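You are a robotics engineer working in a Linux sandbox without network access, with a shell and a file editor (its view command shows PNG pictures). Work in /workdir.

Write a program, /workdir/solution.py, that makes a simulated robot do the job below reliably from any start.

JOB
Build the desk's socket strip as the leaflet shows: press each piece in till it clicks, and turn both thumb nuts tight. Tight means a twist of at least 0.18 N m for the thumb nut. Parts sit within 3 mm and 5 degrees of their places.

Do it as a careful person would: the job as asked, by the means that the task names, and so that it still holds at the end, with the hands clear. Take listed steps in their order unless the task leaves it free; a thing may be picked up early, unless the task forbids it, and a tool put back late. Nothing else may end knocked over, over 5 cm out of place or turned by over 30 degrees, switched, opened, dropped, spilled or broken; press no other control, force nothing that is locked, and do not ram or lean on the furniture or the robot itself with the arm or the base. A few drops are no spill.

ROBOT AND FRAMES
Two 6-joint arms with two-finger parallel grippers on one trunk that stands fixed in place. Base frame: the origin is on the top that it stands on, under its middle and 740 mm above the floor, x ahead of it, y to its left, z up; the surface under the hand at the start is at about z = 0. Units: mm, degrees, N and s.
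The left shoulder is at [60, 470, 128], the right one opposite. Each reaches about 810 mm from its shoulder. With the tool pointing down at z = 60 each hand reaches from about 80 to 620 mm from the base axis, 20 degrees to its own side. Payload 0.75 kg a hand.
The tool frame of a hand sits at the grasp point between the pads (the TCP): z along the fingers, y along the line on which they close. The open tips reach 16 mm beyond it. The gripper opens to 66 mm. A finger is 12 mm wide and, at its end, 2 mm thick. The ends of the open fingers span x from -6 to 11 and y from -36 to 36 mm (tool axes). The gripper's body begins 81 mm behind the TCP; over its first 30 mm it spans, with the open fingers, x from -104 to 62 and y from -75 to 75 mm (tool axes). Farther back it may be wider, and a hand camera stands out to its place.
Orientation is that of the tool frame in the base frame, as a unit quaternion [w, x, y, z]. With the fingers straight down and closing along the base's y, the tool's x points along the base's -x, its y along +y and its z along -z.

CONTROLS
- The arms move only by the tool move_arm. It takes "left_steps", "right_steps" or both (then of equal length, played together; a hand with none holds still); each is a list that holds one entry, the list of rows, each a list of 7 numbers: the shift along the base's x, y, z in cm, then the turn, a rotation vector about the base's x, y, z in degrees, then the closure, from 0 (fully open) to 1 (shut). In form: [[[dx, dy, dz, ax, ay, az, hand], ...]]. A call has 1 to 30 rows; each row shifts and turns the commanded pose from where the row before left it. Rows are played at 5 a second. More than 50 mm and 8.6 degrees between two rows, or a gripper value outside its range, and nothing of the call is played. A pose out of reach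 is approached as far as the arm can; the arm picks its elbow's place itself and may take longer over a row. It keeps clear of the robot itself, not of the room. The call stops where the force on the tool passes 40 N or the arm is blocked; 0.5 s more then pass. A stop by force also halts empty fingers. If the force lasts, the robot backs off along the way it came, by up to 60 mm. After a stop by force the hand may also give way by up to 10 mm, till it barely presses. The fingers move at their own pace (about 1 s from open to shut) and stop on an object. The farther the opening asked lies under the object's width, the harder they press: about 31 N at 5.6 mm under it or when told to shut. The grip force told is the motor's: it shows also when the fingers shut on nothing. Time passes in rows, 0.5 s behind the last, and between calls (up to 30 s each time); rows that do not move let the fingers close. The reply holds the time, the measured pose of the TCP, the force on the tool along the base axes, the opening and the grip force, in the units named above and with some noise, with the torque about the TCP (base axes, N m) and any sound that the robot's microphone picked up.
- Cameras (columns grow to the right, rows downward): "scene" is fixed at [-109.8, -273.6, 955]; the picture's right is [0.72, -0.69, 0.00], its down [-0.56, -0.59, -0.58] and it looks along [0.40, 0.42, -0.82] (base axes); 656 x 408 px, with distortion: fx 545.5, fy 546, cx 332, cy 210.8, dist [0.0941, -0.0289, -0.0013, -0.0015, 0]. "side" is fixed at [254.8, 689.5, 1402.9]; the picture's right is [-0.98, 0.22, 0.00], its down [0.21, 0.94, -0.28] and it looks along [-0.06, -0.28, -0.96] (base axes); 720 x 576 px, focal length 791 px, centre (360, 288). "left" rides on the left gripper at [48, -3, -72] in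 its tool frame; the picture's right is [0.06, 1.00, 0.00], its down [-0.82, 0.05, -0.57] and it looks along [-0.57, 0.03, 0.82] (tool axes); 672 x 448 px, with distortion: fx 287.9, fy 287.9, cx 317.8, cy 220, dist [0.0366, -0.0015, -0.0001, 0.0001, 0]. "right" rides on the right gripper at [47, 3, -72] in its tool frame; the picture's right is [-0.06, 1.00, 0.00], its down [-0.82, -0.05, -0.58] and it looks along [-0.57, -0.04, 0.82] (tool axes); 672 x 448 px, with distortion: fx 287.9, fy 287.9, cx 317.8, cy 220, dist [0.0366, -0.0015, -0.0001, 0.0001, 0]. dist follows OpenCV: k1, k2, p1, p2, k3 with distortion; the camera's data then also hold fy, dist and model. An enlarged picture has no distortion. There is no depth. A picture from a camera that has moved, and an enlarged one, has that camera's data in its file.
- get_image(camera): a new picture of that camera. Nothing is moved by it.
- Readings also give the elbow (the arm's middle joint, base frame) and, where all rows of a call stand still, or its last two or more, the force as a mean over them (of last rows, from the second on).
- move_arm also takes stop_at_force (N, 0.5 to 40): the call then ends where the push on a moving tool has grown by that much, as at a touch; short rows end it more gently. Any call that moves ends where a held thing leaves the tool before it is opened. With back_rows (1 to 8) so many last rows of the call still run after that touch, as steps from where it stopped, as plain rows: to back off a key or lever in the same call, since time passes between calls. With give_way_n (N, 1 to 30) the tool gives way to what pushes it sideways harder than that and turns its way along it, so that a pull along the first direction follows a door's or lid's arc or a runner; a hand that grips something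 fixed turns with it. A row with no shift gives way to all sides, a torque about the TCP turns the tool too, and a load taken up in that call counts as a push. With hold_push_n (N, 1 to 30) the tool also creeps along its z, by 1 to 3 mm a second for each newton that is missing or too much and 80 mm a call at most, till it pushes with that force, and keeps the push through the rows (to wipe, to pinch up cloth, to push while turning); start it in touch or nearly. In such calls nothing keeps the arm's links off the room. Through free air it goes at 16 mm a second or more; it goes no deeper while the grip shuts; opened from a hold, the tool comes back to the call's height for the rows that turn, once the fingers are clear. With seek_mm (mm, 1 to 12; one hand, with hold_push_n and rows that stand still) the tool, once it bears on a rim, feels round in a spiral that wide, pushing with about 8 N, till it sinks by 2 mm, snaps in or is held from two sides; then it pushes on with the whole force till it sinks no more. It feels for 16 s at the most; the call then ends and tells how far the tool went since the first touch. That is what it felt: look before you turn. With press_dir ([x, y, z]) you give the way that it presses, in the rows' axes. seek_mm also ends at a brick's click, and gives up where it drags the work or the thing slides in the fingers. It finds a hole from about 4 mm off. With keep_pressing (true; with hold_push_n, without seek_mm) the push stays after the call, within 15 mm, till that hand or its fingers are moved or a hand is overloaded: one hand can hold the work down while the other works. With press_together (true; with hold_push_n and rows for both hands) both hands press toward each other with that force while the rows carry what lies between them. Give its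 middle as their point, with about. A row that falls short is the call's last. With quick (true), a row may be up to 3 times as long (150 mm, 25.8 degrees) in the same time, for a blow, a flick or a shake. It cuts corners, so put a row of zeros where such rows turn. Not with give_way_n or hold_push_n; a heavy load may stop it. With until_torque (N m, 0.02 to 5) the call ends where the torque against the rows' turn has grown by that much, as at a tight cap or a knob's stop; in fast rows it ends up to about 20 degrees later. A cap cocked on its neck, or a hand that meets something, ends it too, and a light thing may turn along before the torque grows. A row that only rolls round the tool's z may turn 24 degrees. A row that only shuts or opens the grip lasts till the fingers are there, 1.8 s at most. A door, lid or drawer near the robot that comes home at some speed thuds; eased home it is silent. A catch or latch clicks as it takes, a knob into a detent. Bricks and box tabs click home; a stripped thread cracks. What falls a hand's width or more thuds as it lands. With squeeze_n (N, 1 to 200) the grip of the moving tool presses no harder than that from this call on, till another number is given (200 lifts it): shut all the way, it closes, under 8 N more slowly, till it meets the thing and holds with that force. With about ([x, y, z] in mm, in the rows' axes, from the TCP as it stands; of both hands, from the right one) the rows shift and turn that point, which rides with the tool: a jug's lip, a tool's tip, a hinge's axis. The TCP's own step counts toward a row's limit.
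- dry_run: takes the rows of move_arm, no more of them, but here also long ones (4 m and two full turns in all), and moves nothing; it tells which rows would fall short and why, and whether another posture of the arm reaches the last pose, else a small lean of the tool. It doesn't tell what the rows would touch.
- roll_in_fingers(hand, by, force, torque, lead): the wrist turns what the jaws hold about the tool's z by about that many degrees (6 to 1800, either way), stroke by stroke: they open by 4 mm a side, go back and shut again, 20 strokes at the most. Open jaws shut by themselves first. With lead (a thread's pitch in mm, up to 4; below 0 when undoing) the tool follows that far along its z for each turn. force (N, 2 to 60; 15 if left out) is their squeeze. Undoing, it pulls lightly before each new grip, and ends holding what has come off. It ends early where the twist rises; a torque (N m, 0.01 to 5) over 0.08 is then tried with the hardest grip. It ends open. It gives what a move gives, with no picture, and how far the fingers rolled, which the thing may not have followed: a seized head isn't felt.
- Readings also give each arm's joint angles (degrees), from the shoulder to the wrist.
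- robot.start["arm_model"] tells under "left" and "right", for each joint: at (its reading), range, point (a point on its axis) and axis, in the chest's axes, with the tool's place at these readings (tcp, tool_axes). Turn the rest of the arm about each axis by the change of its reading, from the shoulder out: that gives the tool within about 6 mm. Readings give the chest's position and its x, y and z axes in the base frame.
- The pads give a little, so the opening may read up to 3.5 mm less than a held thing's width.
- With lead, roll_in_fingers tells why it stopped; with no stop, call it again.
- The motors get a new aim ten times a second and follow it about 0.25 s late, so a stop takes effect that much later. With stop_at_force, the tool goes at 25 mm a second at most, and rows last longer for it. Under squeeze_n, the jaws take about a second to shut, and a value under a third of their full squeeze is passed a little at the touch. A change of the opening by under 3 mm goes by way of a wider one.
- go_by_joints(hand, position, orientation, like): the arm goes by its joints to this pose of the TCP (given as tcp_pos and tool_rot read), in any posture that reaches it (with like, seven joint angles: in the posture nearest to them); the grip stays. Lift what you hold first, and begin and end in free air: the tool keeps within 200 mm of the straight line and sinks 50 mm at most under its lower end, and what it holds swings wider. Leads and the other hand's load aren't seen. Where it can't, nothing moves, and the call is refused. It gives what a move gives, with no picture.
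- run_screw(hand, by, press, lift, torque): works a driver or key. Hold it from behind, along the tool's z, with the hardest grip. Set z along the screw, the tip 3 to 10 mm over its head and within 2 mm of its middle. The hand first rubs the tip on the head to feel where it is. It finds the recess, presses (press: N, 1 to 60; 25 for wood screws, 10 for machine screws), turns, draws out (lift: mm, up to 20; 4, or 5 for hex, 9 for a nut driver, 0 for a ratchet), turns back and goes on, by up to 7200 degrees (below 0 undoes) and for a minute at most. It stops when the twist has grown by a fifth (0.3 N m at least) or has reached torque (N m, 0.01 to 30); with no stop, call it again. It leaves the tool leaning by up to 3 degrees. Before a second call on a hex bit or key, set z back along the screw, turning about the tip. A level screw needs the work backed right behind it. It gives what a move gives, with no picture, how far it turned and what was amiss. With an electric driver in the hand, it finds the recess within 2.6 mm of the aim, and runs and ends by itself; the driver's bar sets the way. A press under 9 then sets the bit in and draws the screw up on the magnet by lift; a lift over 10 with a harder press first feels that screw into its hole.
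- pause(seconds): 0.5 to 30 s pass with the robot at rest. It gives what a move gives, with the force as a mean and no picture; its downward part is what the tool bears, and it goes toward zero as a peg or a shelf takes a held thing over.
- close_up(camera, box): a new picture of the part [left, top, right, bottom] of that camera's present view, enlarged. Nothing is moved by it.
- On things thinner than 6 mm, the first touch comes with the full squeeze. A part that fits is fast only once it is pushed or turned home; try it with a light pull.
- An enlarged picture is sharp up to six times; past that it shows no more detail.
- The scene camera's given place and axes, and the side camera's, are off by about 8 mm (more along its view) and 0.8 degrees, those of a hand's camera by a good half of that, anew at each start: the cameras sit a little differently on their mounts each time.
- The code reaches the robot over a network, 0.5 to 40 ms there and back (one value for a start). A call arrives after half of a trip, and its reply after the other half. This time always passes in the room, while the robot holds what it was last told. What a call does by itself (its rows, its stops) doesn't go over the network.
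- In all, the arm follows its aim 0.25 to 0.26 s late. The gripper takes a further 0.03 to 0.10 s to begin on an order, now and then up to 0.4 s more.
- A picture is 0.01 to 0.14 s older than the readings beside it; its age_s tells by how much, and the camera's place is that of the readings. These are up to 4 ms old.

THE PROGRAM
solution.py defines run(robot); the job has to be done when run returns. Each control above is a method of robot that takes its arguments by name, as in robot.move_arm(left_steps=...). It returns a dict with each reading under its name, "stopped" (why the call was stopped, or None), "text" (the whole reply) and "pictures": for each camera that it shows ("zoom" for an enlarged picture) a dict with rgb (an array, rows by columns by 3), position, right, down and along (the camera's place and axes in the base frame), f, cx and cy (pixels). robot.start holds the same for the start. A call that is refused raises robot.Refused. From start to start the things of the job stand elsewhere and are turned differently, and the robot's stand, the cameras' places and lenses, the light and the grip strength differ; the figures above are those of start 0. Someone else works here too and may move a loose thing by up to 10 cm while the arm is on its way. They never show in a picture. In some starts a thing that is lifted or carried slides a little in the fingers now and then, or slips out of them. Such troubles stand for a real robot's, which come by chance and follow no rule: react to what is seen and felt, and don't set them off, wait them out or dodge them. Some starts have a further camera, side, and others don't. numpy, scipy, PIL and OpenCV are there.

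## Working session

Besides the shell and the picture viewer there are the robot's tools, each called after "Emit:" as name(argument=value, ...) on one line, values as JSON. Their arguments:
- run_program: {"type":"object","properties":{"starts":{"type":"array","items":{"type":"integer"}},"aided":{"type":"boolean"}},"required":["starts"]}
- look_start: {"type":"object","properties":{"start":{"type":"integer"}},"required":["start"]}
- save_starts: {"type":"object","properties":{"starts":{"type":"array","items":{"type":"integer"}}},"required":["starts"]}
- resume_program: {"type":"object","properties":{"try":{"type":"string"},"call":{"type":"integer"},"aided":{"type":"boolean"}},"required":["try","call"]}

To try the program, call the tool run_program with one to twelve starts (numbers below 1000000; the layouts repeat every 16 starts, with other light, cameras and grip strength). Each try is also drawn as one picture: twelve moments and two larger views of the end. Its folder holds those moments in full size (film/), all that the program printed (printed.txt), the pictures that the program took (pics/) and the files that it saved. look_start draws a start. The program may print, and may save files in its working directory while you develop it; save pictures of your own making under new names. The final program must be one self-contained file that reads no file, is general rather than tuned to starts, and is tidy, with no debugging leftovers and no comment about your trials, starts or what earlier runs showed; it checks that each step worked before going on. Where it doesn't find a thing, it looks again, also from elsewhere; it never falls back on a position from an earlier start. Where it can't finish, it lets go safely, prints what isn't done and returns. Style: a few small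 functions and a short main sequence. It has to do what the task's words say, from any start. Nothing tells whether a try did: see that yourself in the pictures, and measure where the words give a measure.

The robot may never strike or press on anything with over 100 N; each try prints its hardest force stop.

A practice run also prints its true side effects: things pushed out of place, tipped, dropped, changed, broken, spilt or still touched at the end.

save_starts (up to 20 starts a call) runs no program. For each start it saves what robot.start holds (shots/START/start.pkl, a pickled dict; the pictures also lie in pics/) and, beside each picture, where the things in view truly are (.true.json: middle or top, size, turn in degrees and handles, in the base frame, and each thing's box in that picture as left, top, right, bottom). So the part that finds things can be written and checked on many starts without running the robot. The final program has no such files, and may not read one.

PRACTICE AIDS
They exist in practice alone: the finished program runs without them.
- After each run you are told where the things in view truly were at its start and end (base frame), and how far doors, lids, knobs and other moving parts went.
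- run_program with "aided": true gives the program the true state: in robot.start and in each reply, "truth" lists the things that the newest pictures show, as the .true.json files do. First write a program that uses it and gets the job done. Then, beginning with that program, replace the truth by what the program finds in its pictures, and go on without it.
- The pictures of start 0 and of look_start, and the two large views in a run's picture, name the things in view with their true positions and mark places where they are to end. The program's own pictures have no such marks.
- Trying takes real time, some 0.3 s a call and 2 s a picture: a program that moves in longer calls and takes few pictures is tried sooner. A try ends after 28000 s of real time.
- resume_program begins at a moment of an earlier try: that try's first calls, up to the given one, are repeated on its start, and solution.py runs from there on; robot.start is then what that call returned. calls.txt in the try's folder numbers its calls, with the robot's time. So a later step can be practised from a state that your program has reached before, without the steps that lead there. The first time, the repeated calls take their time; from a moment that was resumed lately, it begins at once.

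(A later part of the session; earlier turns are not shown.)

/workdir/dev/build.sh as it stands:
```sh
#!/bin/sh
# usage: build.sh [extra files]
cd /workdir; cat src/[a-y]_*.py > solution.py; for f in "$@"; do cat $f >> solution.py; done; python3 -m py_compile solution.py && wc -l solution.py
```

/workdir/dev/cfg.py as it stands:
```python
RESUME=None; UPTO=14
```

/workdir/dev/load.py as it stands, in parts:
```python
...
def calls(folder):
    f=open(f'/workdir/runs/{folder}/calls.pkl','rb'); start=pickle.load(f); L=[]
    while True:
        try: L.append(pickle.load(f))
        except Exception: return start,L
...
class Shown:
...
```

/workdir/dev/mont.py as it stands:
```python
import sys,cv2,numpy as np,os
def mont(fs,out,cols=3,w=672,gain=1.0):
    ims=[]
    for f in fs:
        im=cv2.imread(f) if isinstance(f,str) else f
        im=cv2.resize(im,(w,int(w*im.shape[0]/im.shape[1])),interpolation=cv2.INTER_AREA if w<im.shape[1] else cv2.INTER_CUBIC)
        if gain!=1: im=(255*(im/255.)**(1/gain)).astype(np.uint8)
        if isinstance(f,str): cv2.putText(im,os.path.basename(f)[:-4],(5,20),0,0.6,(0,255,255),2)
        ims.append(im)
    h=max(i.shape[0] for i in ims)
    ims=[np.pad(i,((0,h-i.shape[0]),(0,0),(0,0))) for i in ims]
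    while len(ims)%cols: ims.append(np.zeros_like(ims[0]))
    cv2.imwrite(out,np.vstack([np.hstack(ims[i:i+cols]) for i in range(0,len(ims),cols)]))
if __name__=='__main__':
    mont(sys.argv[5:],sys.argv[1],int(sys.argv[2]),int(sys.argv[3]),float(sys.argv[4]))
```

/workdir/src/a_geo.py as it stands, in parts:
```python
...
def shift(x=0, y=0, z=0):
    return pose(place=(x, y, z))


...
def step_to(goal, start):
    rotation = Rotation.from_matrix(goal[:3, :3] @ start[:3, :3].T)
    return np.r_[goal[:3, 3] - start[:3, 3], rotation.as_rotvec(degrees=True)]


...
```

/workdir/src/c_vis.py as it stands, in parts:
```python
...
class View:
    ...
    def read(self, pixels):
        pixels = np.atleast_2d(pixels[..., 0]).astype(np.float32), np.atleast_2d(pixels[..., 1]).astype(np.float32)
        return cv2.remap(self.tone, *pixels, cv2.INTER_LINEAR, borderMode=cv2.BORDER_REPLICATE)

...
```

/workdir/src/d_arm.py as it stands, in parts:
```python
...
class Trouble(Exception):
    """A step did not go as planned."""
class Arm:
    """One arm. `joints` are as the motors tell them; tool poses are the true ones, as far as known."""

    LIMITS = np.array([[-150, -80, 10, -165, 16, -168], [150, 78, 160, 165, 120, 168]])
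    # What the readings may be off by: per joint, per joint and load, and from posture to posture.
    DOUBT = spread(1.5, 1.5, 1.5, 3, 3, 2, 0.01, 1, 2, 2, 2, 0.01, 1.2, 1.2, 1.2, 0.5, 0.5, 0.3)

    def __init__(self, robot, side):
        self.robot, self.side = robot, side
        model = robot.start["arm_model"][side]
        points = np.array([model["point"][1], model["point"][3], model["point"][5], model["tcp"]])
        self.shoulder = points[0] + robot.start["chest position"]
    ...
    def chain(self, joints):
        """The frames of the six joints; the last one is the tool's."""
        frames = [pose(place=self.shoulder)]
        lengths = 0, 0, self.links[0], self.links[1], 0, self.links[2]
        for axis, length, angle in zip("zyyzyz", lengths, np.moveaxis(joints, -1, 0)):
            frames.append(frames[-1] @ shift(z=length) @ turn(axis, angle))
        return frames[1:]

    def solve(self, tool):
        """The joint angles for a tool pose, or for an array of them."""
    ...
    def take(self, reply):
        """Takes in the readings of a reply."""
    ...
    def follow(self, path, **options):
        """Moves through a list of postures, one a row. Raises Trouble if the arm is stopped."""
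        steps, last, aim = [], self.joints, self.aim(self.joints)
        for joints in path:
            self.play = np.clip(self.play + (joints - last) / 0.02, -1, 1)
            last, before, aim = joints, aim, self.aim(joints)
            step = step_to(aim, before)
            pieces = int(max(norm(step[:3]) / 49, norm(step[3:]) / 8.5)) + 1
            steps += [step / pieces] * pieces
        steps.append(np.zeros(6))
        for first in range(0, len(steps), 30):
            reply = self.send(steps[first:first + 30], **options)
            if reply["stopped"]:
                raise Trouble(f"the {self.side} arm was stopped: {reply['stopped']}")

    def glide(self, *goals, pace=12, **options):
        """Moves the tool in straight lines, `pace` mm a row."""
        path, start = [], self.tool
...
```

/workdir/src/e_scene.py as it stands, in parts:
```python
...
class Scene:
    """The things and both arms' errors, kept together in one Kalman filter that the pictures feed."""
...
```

```bash
cd /workdir; python3 - <<'E'
p='src/d_arm.py'; s=open(p).read()
s=s.replace("[150, 78, 160, 165, 120, 168]","[150, 78, 149, 165, 120, 168]")
s=s.replace("""                raise Trouble(f"the {self.side} arm was stopped: {reply['stopped']}")
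""","""                raise Trouble(f"the {self.side} arm was stopped: {reply['stopped']}")
        if "out of reach" in reply["text"] and norm(step_to(self.chain(last)[5], self.reading)) > 6:
            raise Trouble(f"the {self.side} arm fell short")
""")
open(p,'w').write(s)
E
cd dev; (python3 t17.py 0 2 3 4 5 6 9 > /tmp/a.txt 2>&1 &  python3 t17.py 7 8 10 11 12 13 14 > /tmp/b.txt 2>&1; wait); cat /tmp/a.txt /tmp/b.txt | cut -d'f' -f1; cd ..; echo "RESUME='/workdir/runs/013_start4/cp129.pkl'; UPTO=14" > dev/cfg.py; dev/build.sh dev/dbg.py dev/cfg.py dev/p2.py
```

```text
0 5s blam:L10>10c2 grem:L0>0c2 whim:L0>0c2 redm:L0>0c2 grem:L10>10c2 blum:L0>0c2 
2 3s blam:L0>0c2 grem:L0>0c2 whim:L0>0c2 redm:L0>0c2 grem:L0>0c2 blum:L0>0c2 
3 8s blam:L0>0c2 grem:L0>0c2 whim:L0>0c2 redm:L0>0c2 grem:L0>0c2 blum:L0>0c2 
4 11s blam:L0>0c2 grem:L0>0c2 whim:L0>0c2 redm:L0>0c2 grem:L0>0c2 blum:L0>0c2 
5 2s blam:L10>10c3 grem:L0>0c2 whim:L0>0c2 redm:L0>0c2 grem:L20>20c4 blum:L0>0c2 
6 3s blam:L0>0c2 grem:L0>0c2 whim:L0>0c2 redm:L0>0c2 grem:L0>0c2 blum:L0>0c2 
9 5s blam:L0>0c2 grem:L0>0c2 whim:L0>0c2 redm:L0>0c2 grem:L0>0c2 blum:L0>0c2 
7 4s blam:L0>0c2 grem:L0>0c2 whim:L0>0c2 redm:L0>0(150,30,0)L0>0c2 grem:L0>0c2 blum:L0>0c2 
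8 4s blam:L0>0c2 grem:L0>0c2 whim:L10>10c2 redm:L0>0c2 grem:L0>0c2 blum:L0>0c2 
10 12s blam:L0>0c2 grem:L0>0c2 whim:L0>0c2 redm:L0>0c2 grem:L0>0c2 blum:L0>0c2 
11 1s blam:L0>0c2 grem:L0>0c2 whim:L0>0c2 redm:L10>10c2 grem:L0>0c2 blum:L0>0c2 
12 5s blam:L0>0c2 grem:L0>0c2 whim:L0>0c2 redm:L0>0c2 grem:L0>0c2 blum:L0>0c2 
13 3s blam:L0>0c2 grem:L10>10c2 whim:L0>0c2 redm:L0>0c2 grem:L0>0c2 blum:L0>0c2 
14 7s blam:L0>0c2 grem:L0>0c2 whim:L0>0c2 redm:L0>0c2 grem:L0>0c2 blum:L0>0c2 
1319 solution.py
```

Emit:
resume_program(try="013_start4", call=129)

```text
start 4: the program crashed; ended at 239 s after 3 calls; force stops 0; side effects: none; picture: runs/014_start4/film.png
truly, at the start (base frame, mm): socket trough middle [230.0, 170.0, 26.0], turned -90.0 degrees; face frame middle [355.0, 170.0, 8.0], turned -90.0 degrees; black switch module middle [276.0, 452.0, 19.0], turned -57.0 degrees; grey fuse module middle [440.0, 427.0, 17.0], turned 73.0 degrees; white socket module middle [418.0, 507.0, 17.0], turned 155.0 degrees; red socket module middle [434.0, 179.0, 17.0], turned 45.0 degrees; green charging module middle [153.0, 345.0, 17.0], turned -112.0 degrees; blue network module middle [355.0, 428.0, 17.0], turned -121.0 degrees; thumb nut middle [294.0, 60.0, 8.0], turned 11.0 degrees; yellow network insert middle [233.0, -46.0, 15.0], turned -35.0 degrees; thumb nut middle [362.0, -146.0, 8.0], turned 41.0 degrees; yellow network insert middle [147.0, 155.0, 15.0], turned -121.0 degrees; white charger middle [437.0, 3.0, 12.0], turned -34.0 degrees; black charger middle [93.0, -50.0, 12.0], turned -12.0 degrees; orange fuse carrier middle [476.0, -164.0, 15.0], turned 43.0 degrees; blue label bottle middle [370.0, -378.0, 67.0], turned -90.0 degrees
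truly, at the end (base frame, mm): socket trough middle [230.0, 170.0, 26.0], turned -90.0 degrees; face frame middle [355.0, 170.0, 8.0], turned -90.0 degrees; black switch module middle [230.0, 292.0, 27.0], turned -91.0 degrees; grey fuse module middle [230.0, 243.0, 25.0], turned 1.0 degrees; white socket module middle [230.0, 194.0, 25.0], turned 90.0 degrees; red socket module middle [230.0, 145.0, 25.0], turned 90.0 degrees; green charging module middle [153.0, 345.0, 17.0], turned -112.0 degrees; blue network module middle [355.0, 428.0, 17.0], turned -121.0 degrees; thumb nut middle [294.0, 60.0, 8.0], turned 11.0 degrees; yellow network insert middle [233.0, -46.0, 15.0], turned -35.0 degrees; thumb nut middle [362.0, -146.0, 8.0], turned 41.0 degrees; yellow network insert middle [147.0, 155.0, 15.0], turned -121.0 degrees; white charger middle [437.0, 3.0, 12.0], turned -34.0 degrees; black charger middle [93.0, -50.0, 12.0], turned -12.0 degrees; orange fuse carrier middle [476.0, -164.0, 15.0], turned 43.0 degrees; red label bottle middle [280.0, -378.0, 67.0], turned -90.0 degrees
Traceback (most recent call last):
  File "solution.py", line 1318, in run
    else: fetch(scene, part)
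          ~~~~~^^^^^^^^^^^^^
  File "solution.py", line 1156, in fetch
    arm.glide(shift(z=25) @ part.pose @ grasp, shift(z=6) @ part.pose @ grasp)
    ~~~~~~~~~^^^^^^^^^^^^^^^^^^^^^^^^^^^^^^^^^^^^^^^^^^^^^^^^^^^^^^^^^^^^^^^^^
  File "solution.py", line 674, in glide
    self.follow(path, **options)
    ~~~~~~~~~~~^^^^^^^^^^^^^^^^^
  File "solution.py", line 662, in follow
    raise Trouble(f"the {self.side} arm fell short")
<run_path>.Trouble: the left arm fell short
```

```bash
cd /workdir/dev; grep -n "LIMITS =" ../src/d_arm.py; python3 - <<'E'
from load import *
rb=Shown(); rb.start,L=calls('013_start4'); sc=Scene(rb); arm=sc.arms[0]
_,L=calls('014_start4')
for n,kw,r in L:
    if n=='move_arm': arm.take(r); print(arm.joints,r['left_joint angles'],r['left_tcp_pos'],[l for l in r['text'].split('\n') if 'reach' in l])
print(pickle.load(open('/workdir/runs/013_start4/cp129.pkl','rb'))['arms'][0]['errors'])
print(arm.solve(shift(z=-30)@arm.reading))
E
```

```text
12:    LIMITS = np.array([[-150, -80, 10, -165, 16, -168], [150, 78, 149, 165, 120, 168]])
[-56.   -21.82 138.62   1.29  62.51  56.26] [56.0, -33.0, 0.0, 149.9, -1.3, 62.5, -56.2] [150.7, 342.5, 76.9] []
[-56.68 -19.17 139.91   2.95  58.6   55.46] [56.6, -30.4, 0.0, 151.1, -2.9, 58.6, -55.6] [155.0, 341.3, 63.9] ["left hand out of reach, approached as far as the arm can: row 2 (row 2: the arm would meet the robot's body; short by 3.0 mm and 0.0 degrees)"]
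[ 1.37  0.33  0.6  -2.18  0.88  0.51  0.    0.17  1.7   1.09  0.21 -0.   -0.5   0.12 -0.42  0.11  0.01  0.  ]
[-56.68 -13.94 143.56   3.3   49.73  54.86]
```

```bash
cd /workdir; sed -i 's/\[150, 78, 149, 165/[150, 78, 138, 165/' src/d_arm.py
cd dev; sed -i 's/B={0:.*}.get(st)/B={0:(362,-40),2:(367,19),3:(314,-83),4:(318,-83),5:(362,-138),6:(361,-134),7:(363,-31),8:(370,-131),10:(370,-134),12:(368,-132),13:(365,-137)}.get(st)/' t17.py; (python3 t17.py 0 2 3 4 5 6 9 > /tmp/a.txt 2>&1 &  python3 t17.py 7 8 10 11 12 13 14 > /tmp/b.txt 2>&1; wait); cat /tmp/a.txt /tmp/b.txt | sed -E 's/ [a-z]{4}:[LR]0>0c[0-9]//g'; cd ..; dev/build.sh dev/dbg.py dev/cfg.py dev/p2.py
```

```text
0 3s blam:L20>20c4 redm:L10>10c2 grem:L20>20c3 thun:R20>20(120,120,0)L0>0c2 thun:L10>10(120,120,0)L0>0c3 whic:R0>0(150,-30,90)L40>50c6 blac:L50>40c7
2 4s whim:L10>10c2 redm:L20>20c3 thun:R0>0(150,-90,0)L0>0c4 yeli:L10>10c2 whic:L0>0(150,90,90)L40>50c6 blac:R30>30(150,90,90)L30>60c11
3 5s grem:L20>20(120,150,0)L0>0c2 whim:L10>10c2 grem:L10>10c2 thun:R10>10(360,30,0)L0>0c4 yeli:R10>10c2 whic:R0>0(120,-120,90)L30>60c9 blac:R0>0(120,-120,90)R0>0(120,-120,90)R0>0(120,-120,90)R0>0(120,-120,90)
4 4s blam:L10>10c3 grem:L20>20c4 thun:R0>0(120,60,0)L0>0c4 orac:R10>10(120,90,0)L0>0c2 whic:R10>10(360,30,90)L30>60c10 blac:L0>0(420,510,90)L40>50c8
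5 2s blam:L10>10c3 grem:L10>10c3 grem:L20>20c4 thun:R0>0(120,-30,0)L0>0c3 yeli:R20>20c3 yeli:R20>20c5 whic:L40>50c6 blac:R40>50c8
6 2s grem:L10>10c3 thun:R0>0(180,30,0)L0>0c3 orac:L10>10c2 whic:L0>0(420,510,90)L40>50c6 blac:L40>50c8
9 3s redm:L10>10c2 blum:L10>10c3 thun:R10>10(150,-90,0)R0>0c2 yeli:R10>10c2 yeli:R20>20c3 orac:R0>0(150,-30,0)L0>0c2 whic:R0>0(150,-60,90)L30>60c8 blac:R40>50c9
7 3s grem:L10>10c3 redm:L20>20c3 yeli:R20>20c4 yeli:L10>10c2 whic:L0>0(150,60,90)L40>50c7 blac:L40>50c9
8 5s grem:L10>10c2 whim:L10>10c2 redm:L10>10c2 yeli:L10>10c2 orac:R10>10(150,60,0)L0>0c2 whic:R0>0(150,-60,90)L30>60c8 blac:L40>50c8
10 7s blum:L20>20c3 thun:R0>0(120,-60,0)L0>0c3 yeli:R10>10(120,-60,0)L0>0c1 yeli:R0>0(120,-120,0)L10>10c2 orac:R10>10c2 whic:R20>20(120,-120,90)L30>60c8 blac:R10>10(120,-120,90)R0>0(120,-120,90)R0>0(120,-120,90)R0>0(120,-120,90)
11 0s redm:L20>20c3 yeli:R10>10c2 yeli:R10>10c3 orac:L20>20c4 whic:L40>50c6 blac:L30>60c11
12 3s redm:L10>10c2 thun:R0>0(150,-30,0)L0>0c4 yeli:R10>10(150,60,0)L0>0c1 yeli:R0>0(150,-30,0)L0>0c2 whic:L30>60c10 blac:R10>10(150,-90,90)L30>60c12
13 2s thun:R0>0(120,-90,0)L0>0c5 yeli:R20>20c3 whic:R40>50c10 blac:R40>50c9
14 5s redm:L10>10c2 thun:R10>10(120,-90,0)L0>0c3 yeli:R0>0(120,-90,0)L0>0c1 yeli:R0>0(120,-90,0)L0>0c1 orac:R40>40(180,180,0)L0>0c2 whic:L40>50c6 blac:STUCK
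1319 solution.py
```

Emit:
resume_program(try="013_start4", call=129)

```text
start 4: the program ran to its end; ended at 1060 s after 303 calls; force stops 0; side effects: none; picture: runs/015_start4/film.png
truly, at the start (base frame, mm): socket trough middle [230.0, 170.0, 26.0], turned -90.0 degrees; face frame middle [355.0, 170.0, 8.0], turned -90.0 degrees; black switch module middle [276.0, 452.0, 19.0], turned -57.0 degrees; grey fuse module middle [440.0, 427.0, 17.0], turned 73.0 degrees; white socket module middle [418.0, 507.0, 17.0], turned 155.0 degrees; red socket module middle [434.0, 179.0, 17.0], turned 45.0 degrees; green charging module middle [153.0, 345.0, 17.0], turned -112.0 degrees; blue network module middle [355.0, 428.0, 17.0], turned -121.0 degrees; thumb nut middle [294.0, 60.0, 8.0], turned 11.0 degrees; yellow network insert middle [233.0, -46.0, 15.0], turned -35.0 degrees; thumb nut middle [362.0, -146.0, 8.0], turned 41.0 degrees; yellow network insert middle [147.0, 155.0, 15.0], turned -121.0 degrees; white charger middle [437.0, 3.0, 12.0], turned -34.0 degrees; black charger middle [93.0, -50.0, 12.0], turned -12.0 degrees; orange fuse carrier middle [476.0, -164.0, 15.0], turned 43.0 degrees; blue label bottle middle [370.0, -378.0, 67.0], turned -90.0 degrees
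truly, at the end (base frame, mm): socket trough middle [225.0, 174.0, 26.0], turned -92.0 degrees; face frame middle [225.0, 175.0, 32.0], turned -92.0 degrees; black switch module middle [229.0, 297.0, 27.0], turned -92.0 degrees; grey fuse module middle [227.0, 248.0, 25.0], turned -1.0 degrees; white socket module middle [226.0, 199.0, 26.0], turned 88.0 degrees; red socket module middle [224.0, 150.0, 25.0], turned 87.0 degrees; green charging module middle [223.0, 101.0, 25.0], turned -92.0 degrees; blue network module middle [221.0, 52.0, 25.0], turned 88.0 degrees; thumb nut middle [220.0, 6.0, 48.0], turned -81.0 degrees; yellow network insert middle [222.0, 63.0, 41.0], turned -92.0 degrees; thumb nut middle [230.0, 342.0, 48.0], turned 17.0 degrees; yellow network insert middle [221.0, 41.0, 41.0], turned -92.0 degrees; white charger middle [226.0, 200.0, 53.0], turned -92.0 degrees; black charger middle [224.0, 149.0, 57.0], turned 87.0 degrees; orange fuse carrier middle [227.0, 248.0, 42.0], turned -82.0 degrees; red label bottle middle [280.0, -378.0, 67.0], turned -90.0 degrees
```

```bash
cd /workdir; grep -v "^miss\|\.jpg" runs/015_start4/log.txt | cut -c1-360 | sed -e 's/left_//g; s/right_//g; s/| wrist_torque[^|]*//; s/stopped in row 10 ([a-z]* hand)//' | sed -n '16,200p' | grep -v "^opened"
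```

```text
== checkpoint 180 t=302.3 cpu=6 blue network module
== checkpoint 187 t=311.4 cpu=7 face frame
engaged [-0.22  0.26 28.06 -0.24 -0.25 -0.09]
t: 327.6 | mean force: [-0.98, 1.46, 7.11] | finger_gap: 57.5 | the left tool went since the first touch: [0.6, -4.0, -28.1] | : it sank and bears again, or is held from two sides
pressed [ 0.28 -3.33 -1.05 -1.84 -0.29 -0.05] 57.5
t: 330.1 | mean force: [-4.37, 8.2, 22.9] | finger_gap: 57.5
pressed [ 0.19 -4.   -2.07 -2.54 -0.72  0.14] 57.5
held at [ 5.37  0.31 -1.24 -0.08  0.05 -0.05]
seated at [ 1.33  0.25 -1.98  0.03 -0.61 -0.18]
== checkpoint 201 t=333.1 cpu=10 face frame
== checkpoint 208 t=344.8 cpu=10 thumb nut
engaged [-0.59 -0.83  8.88 -0.16  0.28 -0.1 ]
t: 362.1 | mean force: [-0.15, 0.69, 7.92] | finger_gap: 24.3 | the left tool went since the first touch: [0.7, -0.8, -6.0] | stopped in row 9 (left hand): it sank and bears again, or is held from two sides
pressed [-0.15 -1.72  3.03  0.11  0.26 -0.09] 24.3
held at [ 1.79  0.13  3.31 -0.34 -0.02  0.27]
== checkpoint 223 t=362.1 cpu=12 nut on
t: 433.9 | mean force: [1.01, -2.63, -0.08] | finger_gap: 66.1 | fingers rolled: 880.0 | strokes: 6
rolled [  -7.83    1.1     4.56   -3.9     2.38 -157.3 ] 66.1
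t: 502.4 | mean force: [-0.26, 0.64, -0.68] | finger_gap: 66.1 | fingers rolled: 550.0 | strokes: 4
rolled [  -9.22    2.43    1.75   -4.73    2.05 -174.84] 66.1
t: 573.1 | mean force: [0.39, -0.7, 0.14] | finger_gap: 38.7 | fingers rolled: 756.0 | strokes: 7 | stopped: the twist at the wrist rose to the torque asked for
rolled [-11.03   3.61  -0.21   0.68   0.68  20.25] 38.7
seated at [ 1.09  0.03 -2.54 -2.39  1.2   0.25]
== checkpoint 229 t=575.8 cpu=13 thumb nut
== checkpoint 237 t=593.6 cpu=14 thumb nut
== checkpoint 242 t=603.9 cpu=14 thumb nut
== checkpoint 250 t=620.2 cpu=15 thumb nut
engaged [ 0.2   0.77  8.91  0.34  0.03 -0.03]
t: 638.0 | mean force: [-1.3, 2.02, 9.84] | finger_gap: 24.0 | the left tool went since the first touch: [2.0, -2.9, -6.3] | : it sank and bears again, or is held from two sides
pressed [ 2.34 -1.85  1.33  0.6  -0.13 -0.11] 24.0
held at [ 1.4   2.36  2.44  0.65 -0.3  -0.37]
== checkpoint 261 t=638.0 cpu=17 nut on
t: 702.2 | mean force: [0.05, -0.08, -0.18] | finger_gap: 38.7 | fingers rolled: 1060.0 | strokes: 7
rolled [   2.45   -1.75    0.19   -1.61    2.33 -156.56] 38.7
t: 765.6 | mean force: [-0.72, 1.15, 0.18] | finger_gap: 38.7 | fingers rolled: 900.0 | strokes: 6
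rolled [   3.5    -2.21   -1.32   -1.55    1.98 -154.13] 38.7
t: 801.6 | mean force: [0.38, 0.02, 0.59] | finger_gap: 38.7 | fingers rolled: 226.0 | strokes: 4 | stopped: the twist at the wrist rose to the torque asked for
rolled [ 2.79 -2.2  -2.44  0.87 -0.74 29.62] 38.7
seated at [-0.17  1.1  -2.5  -2.51 -0.7   0.28]
== checkpoint 267 t=804.2 cpu=17 thumb nut
== checkpoint 274 t=814.7 cpu=18 yellow network insert
engaged [-0.3  -0.75 14.14 -0.28  0.07  0.19]
t: 833.4 | mean force: [-1.15, 2.65, 6.81] | finger_gap: 13.7 | the left tool went since the first touch: [0.2, 0.2, -1.2] | heard: snap | : it sank and bears again, or is held from two sides
pressed [ 0.31 -0.43  0.4  -0.25  0.04  0.27] 13.7
held at [ 0.37 -0.51  0.46 -4.89  0.09 -0.44]
seated at [ 0.12 -0.59  1.64  0.81  0.08 -0.  ]
== checkpoint 293 t=836.5 cpu=21 yellow network insert
== checkpoint 300 t=847.9 cpu=21 yellow network insert
engaged [ 0.66  0.07 12.93  0.12 -0.05  0.01]
t: 861.3 | mean force: [-1.55, 2.69, 7.07] | finger_gap: 15.6 | the left tool went since the first touch: [-0.5, 0.5, -1.0] | heard: snap | : it sank and bears again, or is held from two sides
pressed [-0.62 -0.53 -0.61  0.16 -0.23  0.17] 15.6
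held at [-0.45 -0.23  0.17 -0.15  2.89 -0.11]
seated at [-0.37 -0.2   0.49 -0.39  1.46  0.04]
== checkpoint 315 t=864.6 cpu=23 yellow network insert
== checkpoint 323 t=879.8 cpu=24 orange fuse carrier
== checkpoint 329 t=897.5 cpu=26 orange fuse carrier
== checkpoint 338 t=916.8 cpu=27 orange fuse carrier
engaged [ 0.33 -0.48 12.42 -0.59 -0.14 -0.19]
t: 935.5 | mean force: [0.17, 0.22, 8.49] | finger_gap: 13.9 | the left tool went since the first touch: [0.0, -0.1, -3.9] | heard: snap | : it sank and bears again, or is held from two sides
pressed [ 0.85 -1.49 -4.02 -0.92 -0.47  0.02] 13.9
held at [ 1.73  1.24 -3.78  0.16  0.04 -0.18]
seated at [-0.09  0.19 -1.71 -0.71  1.71 -0.16]
== checkpoint 357 t=938.4 cpu=28 orange fuse carrier
== checkpoint 365 t=952.2 cpu=29 white charger
== checkpoint 370 t=960.3 cpu=29 white charger
== checkpoint 378 t=975.5 cpu=30 white charger
engaged [ 0.41  0.09 15.26 -0.   -0.14  0.09]
t: 996.9 | mean force: [-1.1, 0.14, 7.23] | finger_gap: 35.9 | the left tool went since the first touch: [0.0, -0.4, -10.9] | heard: snap | : it sank and bears again, or is held from two sides
pressed [-0.36 -0.25 -0.97 -0.26  0.42  0.09] 35.9
held at [ 0.56 -0.29 -0.64 -0.69 -0.47  0.62]
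seated at [ 0.88 -0.23 -0.06 -1.36 -0.49  0.13]
== checkpoint 397 t=999.9 cpu=32 white charger
== checkpoint 405 t=1013.8 cpu=33 black charger
== checkpoint 411 t=1026.4 cpu=33 black charger
== checkpoint 418 t=1035.7 cpu=34 black charger
engaged [-0.32 -0.87 15.65  0.1  -0.16 -0.17]
t: 1053.5 | mean force: [-2.3, 2.62, 7.46] | finger_gap: 35.6 | the left tool went since the first touch: [0.9, -0.8, -6.3] | : it sank and bears again, or is held from two sides
pressed [ 0.12 -1.01  3.92  0.76 -1.05 -0.57] 35.6
t: 1056.0 | mean force: [-5.16, 10.26, 20.39] | finger_gap: 36.0 | heard: snap
pressed [ 3.67 -1.3  -2.8  -0.23 -2.83 -0.5 ] 36.0
held at [ 1.13  3.76  1.05  4.71  0.26 -0.59]
seated at [ 0.87  2.68 -3.3  -1.59  0.69 -0.21]
== checkpoint 432 t=1059.9 cpu=36 black charger
```

View /workdir/runs/015_start4/film.png

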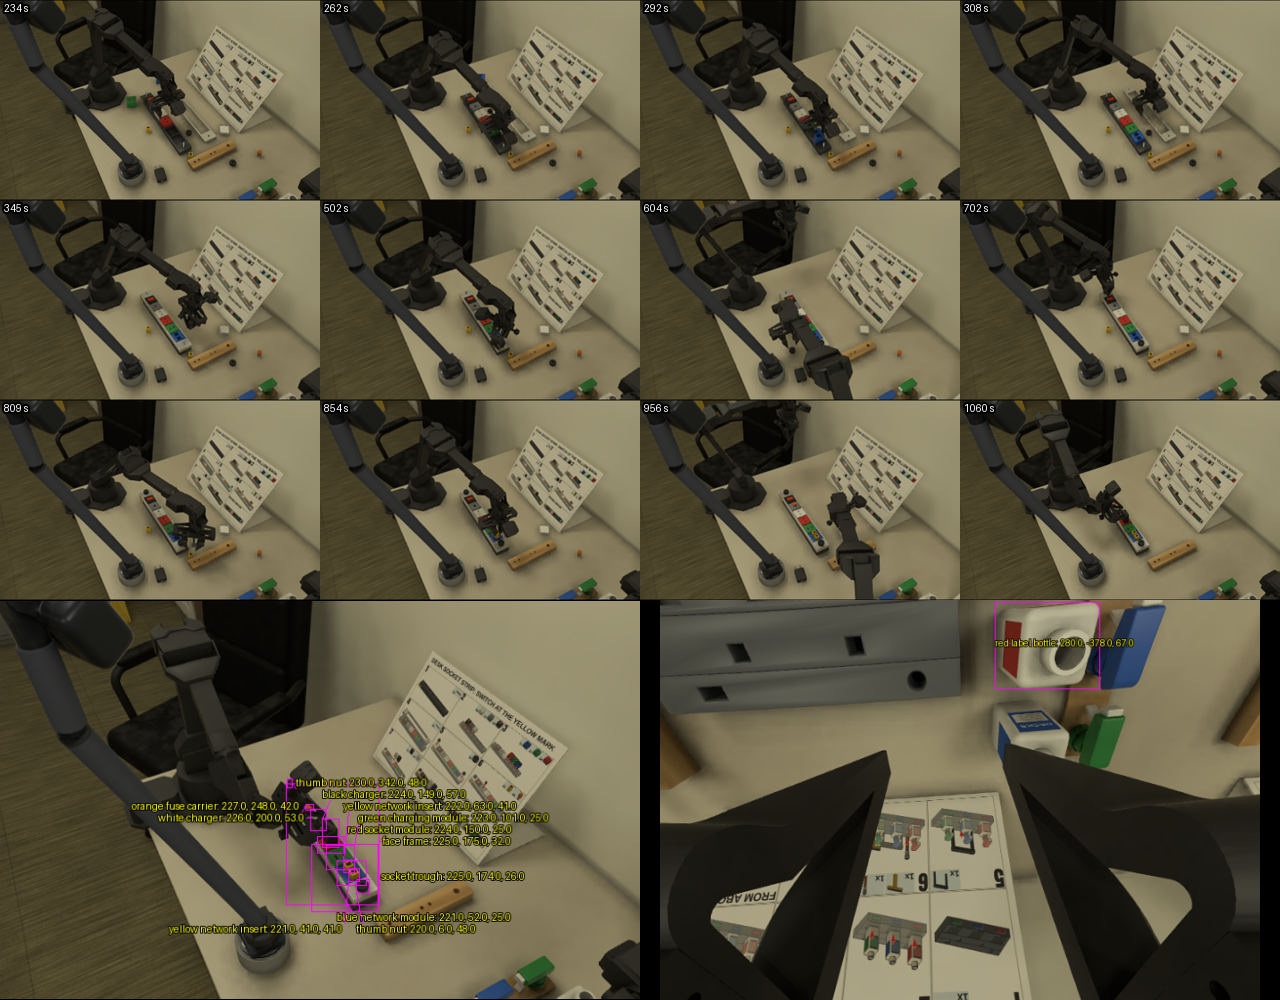

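```bash
cd /workdir; ls; ls src dev runs; wc -l src/*; cat src/a_geo.py src/b_parts.py
```

```text
__pycache__
dev
pics
runs
shots
solution.py
src
start0
v
dev:
__pycache__
build.sh
cal.pkl
cfg.py
dbg.py
kin0.py
load.py
mont.py
p1.py
p2.py
p3.py
plot.py
sim0.py
stats.pkl
t1.py
t10.py
t11.py
t12.py
t13.py
t14.py
t15.py
t16.py
t17.py
t18.py
t19.py
t2.py
t20.py
t21.py
t3.py
t4.py
t5.py
t6.py
t7.py
t8.py
t9.py
vis0.py

runs:
002_start4
003_start4
004_start13
004_start3
004_start4
004_start7
005_start4
005_start6
005_start9
006_start4
007_start22
007_start4
008_start4
009_start0
009_start10
009_start12
009_start13
009_start2
009_start3
009_start5
009_start6
009_start7
009_start8
010_start0
010_start4
011_start4
012_start4
013_start0
013_start4
014_start4
015_start4

src:
a_geo.py
b_parts.py
c_vis.py
d_arm.py
e_scene.py
f_plan.py
g_look.py
h_grasp.py
i_work.py
  167 src/a_geo.py
  174 src/b_parts.py
  195 src/c_vis.py
  151 src/d_arm.py
  197 src/e_scene.py
  105 src/f_plan.py
   51 src/g_look.py
   84 src/h_grasp.py
  107 src/i_work.py
 1231 total
"""Builds the desk's socket strip with two arms and their hand cameras.

Lengths are in mm and angles in degrees. A pose is a 4x4 matrix; a step between two poses is
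six numbers, a shift and a rotation vector, both along the axes that the poses are given in.
"""
from functools import lru_cache

import cv2
import numpy as np
from numpy.linalg import inv, norm
from scipy.spatial import ConvexHull
from scipy.spatial.transform import Rotation

UP = np.array([0.0, 0.0, 1.0])


# ---------------------------------------------------------------- geometry

def pose(rotation=np.eye(3), place=(0, 0, 0)):
    result = np.zeros(np.broadcast_shapes(np.shape(rotation)[:-2], np.shape(place)[:-1]) + (4, 4))
    result[..., :3, :3], result[..., :3, 3], result[..., 3, 3] = rotation, place, 1
    return result


def shift(x=0, y=0, z=0):
    return pose(place=(x, y, z))


def turn(axis, angle):
    """The rotation about "x", "y" or "z"; an array of angles gives an array of poses."""
    i, j = {"x": (1, 2), "y": (2, 0), "z": (0, 1)}[axis]
    result = np.zeros(np.shape(angle) + (4, 4)) + np.eye(4)
    result[..., i, i] = result[..., j, j] = np.cos(np.radians(angle))
    result[..., j, i] = np.sin(np.radians(angle))
    result[..., i, j] = -result[..., j, i]
    return result


def nudge(start, step):
    rotation = cv2.Rodrigues(np.radians(np.array(step[3:], float)))[0]
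    return pose(rotation @ start[:3, :3], start[:3, 3] + step[:3])


def step_to(goal, start):
    rotation = Rotation.from_matrix(goal[:3, :3] @ start[:3, :3].T)
    return np.r_[goal[:3, 3] - start[:3, 3], rotation.as_rotvec(degrees=True)]


def apply(frame, points):
    return np.asarray(points, float) @ np.swapaxes(frame[..., :3, :3], -1, -2) + frame[..., None, :3, 3]


def unit(vector):
    return vector / (norm(vector, axis=-1, keepdims=True) + 1e-12)


def tilt(frame):
    """How far the frame's z leans from the vertical."""
    return np.degrees(np.arccos(np.clip(frame[..., 2, 2], -1, 1)))


def spread(*deviations):
    return np.diag(np.square(deviations, dtype=float))


def rect(length, width, x=0, y=0):
    return np.array([[-1, -1], [1, -1], [1, 1], [-1, 1]]) * [length / 2, width / 2] + [x, y]


def ring(diameter, x=0, y=0, corners=12):
    angles = np.arange(corners) * 2 * np.pi / corners
    radius = diameter / (1 + np.cos(np.pi / corners))
    return np.c_[np.cos(angles), np.sin(angles)] * radius + [x, y]


def level(outline, z):
    return np.c_[outline, np.full(len(outline), z)]


def between(start, end, spacing):
    count = max(1, round(norm(np.subtract(end, start)) / spacing))
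    return start + np.outer((np.arange(count) + 0.5) / count, np.subtract(end, start))


class Shape:
    """Convex solids, with sample points on their edges and their coloured skin.

    A row of `edges` is a point, the edge's direction, the normals of the faces that meet there,
    and a radius: a rounded edge (radius over 0) shows only where it is part of the outline.
    """

    def __init__(self, spacing=3.0, repeats=0):
        self.spacing, self.repeats = spacing, repeats  # a pattern may repeat along x
        self.pieces, self.planes = [], np.zeros((0, 6, 4))
        self.edges, self.skin = np.zeros((0, 13)), np.zeros((0, 4))

    def line(self, start, end, faces=(UP, UP), radius=0):
        points = between(start, end, self.spacing)
        rest = np.r_[unit(np.subtract(end, start)), faces[0], faces[1], radius]
        self.edges = np.r_[self.edges, np.c_[points, np.tile(rest, (len(points), 1))]]
        return self

    def mark(self, outline, z, facing=UP):
        corners = level(outline, z)
        for start, end in zip(corners, np.roll(corners, -1, 0)):
            self.line(start, end, (facing, facing))
        return self

    def solid(self, corners, margin=0):
        planes = np.unique(ConvexHull(corners).equations.round(4), axis=0) - [0, 0, 0, margin]
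        return self._join(planes[None], [corners])

    def block(self, outline, low, high, margin=0):
        return self.solid(np.r_[level(outline, low), level(outline, high)], margin)

    def paint(self, points, colour):
        self.skin = np.r_[self.skin, np.c_[points, np.full(len(points), list(COLOURS).index(colour))]]
        return self

    def rim(self, outline, low, high, colour=None, radius=0):
        """The edges and side skin of a prism, grown by `radius` all round."""
        lows, highs = level(outline, low), level(outline, high)
        normals = unit(np.cross(np.roll(lows, -1, 0) - lows, UP))
        for i, normal in enumerate(normals):
            j = (i + 1) % len(outline)
            self.line(highs[i], highs[j], (normal, UP), radius).line(lows[i], lows[j], (normal, -UP), radius)
            self.line(lows[j], highs[j], (normal, normals[j]), radius or 0.01 * (len(outline) > 4))
            for point in between(lows[i], lows[j], 3 * self.spacing) if colour else ():
                self.paint(between(point, point + UP * (high - low), 3 * self.spacing) + normal * radius, colour)
        return self

    def prism(self, outline, low, high, colour=None, radius=0):
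        self.block(outline, low, high, 0.7 * radius).rim(outline, low, high, colour, radius)
        for share in (0.45, 0.8) if colour else ():
            inner = outline.mean(0) + share * (outline - outline.mean(0))
            for start, end in zip(inner, np.roll(inner, -1, 0)):
                points = between(start, end, 3 * self.spacing)
                self.paint(np.r_[level(points, high + radius), level(points, low - radius)], colour)
        return self

    def add(self, other, at=np.eye(4)):
        directions = (other.edges[:, 3:12].reshape(-1, 3) @ at[:3, :3].T).reshape(-1, 9)
        self.edges = np.r_[self.edges, np.c_[apply(at, other.edges[:, :3]), directions, other.edges[:, 12]]]
        self.skin = np.r_[self.skin, np.c_[apply(at, other.skin[:, :3]), other.skin[:, 3]]]
        return self._join(other.planes @ inv(at), [apply(at, piece) for piece in other.pieces])

    def _join(self, planes, pieces):
        faces = max(planes.shape[1], self.planes.shape[1])
        padded = [np.pad(p, ((0, 0), (0, faces - p.shape[1]), (0, 0)), "edge") for p in (self.planes, planes)]
        self.planes, self.pieces = np.concatenate(padded), self.pieces + pieces
        self.corners = np.concatenate(self.pieces)
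        self.radius = norm(self.corners, axis=1).max()
        return self

    def heights(self, points):
        """How far the points lie outside each face, as an array of faces by solids by points."""
        planes = np.swapaxes(self.planes, 0, 1).astype(np.float32)
        return planes[..., :3] @ points.astype(np.float32).T + planes[..., 3:]

    def distance(self, points):
        return self.heights(points).max(0).min(0)

    def hides(self, points, eye):
        near, far = self.heights(points) + 0.2, self.heights(eye[None]) + 0.2
        crossing = near / np.where(near == far, 1e-6, near - far)
        enter, leave = np.where(near > far, crossing, 0).max(0), np.where(near > far, 1, crossing).min(0)
        return (np.maximum(enter, 0) < np.minimum(leave, 1)).any(0)


# ---------------------------------------------------------------- what things look like

# Ranges of brightness, red against green and yellow against blue, as logs relative to the table.
COLOURS = {
    "black": ((-1.9, -0.55), (-0.10, 0.04), (-0.24, 0.03)),
    "slate": ((-1.7, -0.45), (-0.12, 0.00), (-0.28, -0.04)),
    "grey": ((-1.0, -0.05), (-0.10, -0.01), (-0.22, -0.05)),
    "white": ((-0.45, 0.6), (-0.07, -0.01), (-0.16, -0.05)),
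    "red": ((-1.4, -0.2), (0.45, 1.30), (0.20, 0.62)),
    "green": ((-1.4, -0.2), (-1.00, -0.25), (-0.05, 0.25)),
    "blue": ((-1.5, -0.2), (-0.90, -0.13), (-1.40, -0.40)),
    "yellow": ((-1.3, 0.1), (0.05, 0.26), (0.48, 1.90)),
    "orange": ((-1.1, 0.0), (0.34, 1.00), (0.42, 1.40)),
    "wood": ((-0.8, 0.2), (0.14, 0.40), (0.25, 0.65)),
}
PITCH, STUD = 49, 168
PAD = np.array([4.0, 0.0, 11.0])  # the middle of the pads in the tool frame


def module(colour, *marks):
    shape = Shape(2.5).prism(rect(45, 45), -17, 17, colour)
    for outline in marks:
        shape.mark(outline, 17)
    return shape


def charger(colour, height):
    top = height / 2
    shape = Shape(2).prism(rect(32, 19), 21.5 - top, top - 2.5, colour, 2.5).mark(rect(12, 5), top)
    for x in (-9.5, 9.5):
        shape.prism(rect(0.4, 0.4, x), 2 - top, 19 - top, radius=1.8)
    return shape


def trough_shape():
    shape = Shape(4, PITCH).prism(rect(370, 58), -10, 10, "slate").block(rect(340, 36), -14, -10)
    for pocket in range(6):
        shape.mark(rect(47, 47, (pocket - 2.5) * PITCH), 10)
    for x in (-STUD, STUD):
        shape.prism(rect(0.4, 0.4, x), 10, 36, radius=2.3)
    return shape


def frame_shape():
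    shape = Shape(4).rim(rect(370, 58), -8, 8, "white")
    for side in (-1, 1):
        shape.block(rect(39, 58, side * 165.5), -8, 8).block(rect(292, 5.75, 0, side * 26.125), -8, 8)
        shape.mark(rect(292, 46.5), 8 * side, UP * side).mark(ring(7.5, side * STUD), 8)
        shape.paint(level(ring(26, side * 165), 8), "white")
        shape.paint(between([-146, side * 26, 8], [146, side * 26, 8], 12), "white")
    return shape


def block_shape():
    return Shape(4).prism(rect(210, 40), -12, 12, "wood")


@lru_cache(None)
def fingers(gap):
    """The two fingers in the tool frame."""
    shape = Shape(2)
    for side in (-1, 1):
        def section(back):
            width = [-0.7 - 0.44 * back, 9.3 + 0.2 * back]
            depth = [gap / 2 + 0.14 * back, gap / 2 + 1.5 + 0.44 * back]
            return np.array([[x, side * y, 16 - back] for x in width for y in depth])

        tip, root = section(0), section(55)
        shape.solid(np.r_[tip, root, root - 25 * UP])
        facing = [np.array([1, 0, -1])] * 2
        shape.line(tip[0], tip[2], facing).line(tip[2], tip[3], facing)
        shape.line(tip[0], root[0], facing).line(tip[3], section(35)[3], facing)
    return shape


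@lru_cache(None)
def hand_balls(gap):
    """Balls (x, y, z, radius) in the tool frame that cover the gripper: the body's first, then the fingers'."""
    balls = [(0, y, -100, 26) for y in range(-54, 55, 18)] + [(0, 0, z, 34) for z in (-135, -165, -200)]
    balls += [(52, 0, -84, 17), (40, 0, -108, 20), (-50, 0, -120, 26), (-86, -8, -118, 30), (-86, 8, -118, 30)]
    for back in (0, 3, 7, 12, 18, 25, 34, 44, 55, 68):
        wide = min(back, 55)
        for x in np.linspace(-0.7 - 0.44 * wide, 9.3 + 0.2 * wide, 4 + back // 16):
            for y in (gap / 2 + 0.14 * wide, gap / 2 + 1.5 + 0.44 * wide):
                balls += [(x, y, 16 - back, 0.04 * back), (x, -y, 16 - back, 0.04 * back)]
    return np.array(balls)


def furniture_shape():
    """Room to keep out of, from the middle of the wooden block: the leaflets, the spray kit, the wall."""
    shape = Shape().block(rect(248, 56, -10, -210), -12, -2).block(rect(256, 42, -25, -208), -12, 56)
    shape.block(rect(290, 440, -35, -482), -12, 130)
    for right, left in ((38, 462), (-850, -425)):
        shape.solid(np.array([[x, y, z] for y in (right, left) for x, z in ((153, -12), (328, 258), (345, -12))]))
    return shape.block(rect(100, 2000, 490), -12, 900)


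def unknown_room():
    """Where anything may stand, as long as the table has not been looked at."""
    shape = Shape().block(rect(800, 1400, 350), 0, 150)
    return shape.solid(np.array([[x, y, z] for y in (-900, 700) for x, z in ((450, 0), (640, 290), (900, 290), (900, 0))]))


def robot_shape():
    shape = Shape().block(ring(104), 0, 32).block(ring(68), 0, 90)
    shape.solid(np.r_[level(ring(46), 85), level(ring(46, -150), 585)])
    for y in (-470, 470):
        shape.block(ring(200, 60, y), 0, 24).block(ring(130, 60, y), 0, 175)
    return shape


class Thing:
    """Something on the table. Its frame lies in its middle, with x along the trough once it is fitted."""

    def __init__(self, name, shape, colour, turns=2):
        self.name, self.shape, self.colour, self.long = name, shape, colour, shape.radius > 100
        self.turns = turns  # how many turns about z leave it as it is
        self.rests = [np.eye(4)]  # how it can lie on the table, the usual way first
        self.pose, self.missing, self.lights = None, True, []

    def lying(self, rest, x=0, y=0):
        return shift(x, y, -apply(rest, self.shape.corners)[:, 2].min()) @ rest


class Part(Thing):
    """A piece to be fitted at one of `seats` in the trough's frame, which it meets `entry` mm higher up.

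    It is gripped across one of `widths` (along its y, along its x) at one of the heights `holds`,
    the best first, and the tool may lean by `lean` degrees when it is pressed in.
    """

    def __init__(self, name, shape, colour, seats, entry, widths, holds, turns=2, lean=25, pad=PAD):
        super().__init__(name, shape, colour, turns)
        self.seats, self.entry, self.lean, self.fitted = seats, entry, lean, False
        self.rests += [turn("x", 90), turn("x", 180)] + [turn("y", 90)] * (turns == 2)
        self.twins = turn("z", np.arange(turns) * 360 / turns)
        across = [(angle, widths[angle // 90 % len(widths)]) for angle in range(0, 360, 90 if turns == 2 else 30)]
        grips = [(angle, width, rank, slant) for angle, width in across if width < 60
                 for rank in range(len(holds)) for slant in range(0, 360, 10)]
        self.grasps = np.array([shift(z=holds[rank]) @ turn("z", angle) @ turn("y", slant) @ pose(place=-pad)
                                for angle, _, rank, slant in grips])
        self.widths, self.ranks = np.array(grips)[:, 1:3].T


def job_parts():
    """The pieces in the leaflet's order."""
    def pocket(number, z, x=0):
        return shift((number - 2.5) * PITCH + x, 0, z)

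    holes = ring(7.7, -9.5), ring(7.7, 9.5)
    modules = [("black switch", module("black").prism(rect(16, 28), 17, 21, "orange")),
               ("grey fuse", module("grey", ring(13))),
               ("white socket", module("white", *holes)),
               ("red socket", module("red", *holes)),
               ("green charging", module("green", rect(15, 7, 0, -9.25), rect(15, 7, 0, 9.25))),
               ("blue network", module("blue", rect(17, 19, -11), rect(17, 19, 11)))]
    parts = [Part(name + " module", shape, name.split()[0], [pocket(number, 11)], 16, [45], (8, 2))
             for number, (name, shape) in enumerate(modules)]
    parts.append(Part("face frame", frame_shape(), "white", [shift(z=18)], 28, [58, 370], (1,)))
    nut = Shape(2).prism(ring(25.4, corners=20), -6, 8, "black").block(ring(14), -8, -6).mark(ring(7), 8)
    studs = [shift(x, 0, 34) for x in (-STUD, STUD)]
    parts += [Part("thumb nut", nut, "black", studs, 12, [26], (0,), 12, 5, PAD * UP) for _ in studs]
    insert = Shape(1.5).prism(rect(15, 17), -15, 15, "yellow").mark(rect(9.3, 12.4), 15)
    ports = [pocket(5, 27, x) for x in (-11, 11)]
    parts += [Part("yellow network insert", insert, "yellow", ports, 16, [17, 15], (11,)) for _ in ports]
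    carrier = Shape(1.5).prism(ring(15.6), 0, 15, "orange").prism(ring(10), -15, 0).mark(ring(2, corners=6), 15)
    parts.append(Part("orange fuse carrier", carrier, "orange", [pocket(1, 28)], 15, [16], (9,), 12))
    for number, colour, height in ((2, "white", 56), (3, "black", 66)):
        parts.append(Part(colour + " charger", charger(colour, height), colour, [pocket(number, 9 + height / 2)],
                          19, [24, 37], (height / 2 - 11, 9), lean=60))
        parts[-1].rests = [turn("x", 90), turn("y", 90), turn("x", 180)]
    return parts
```

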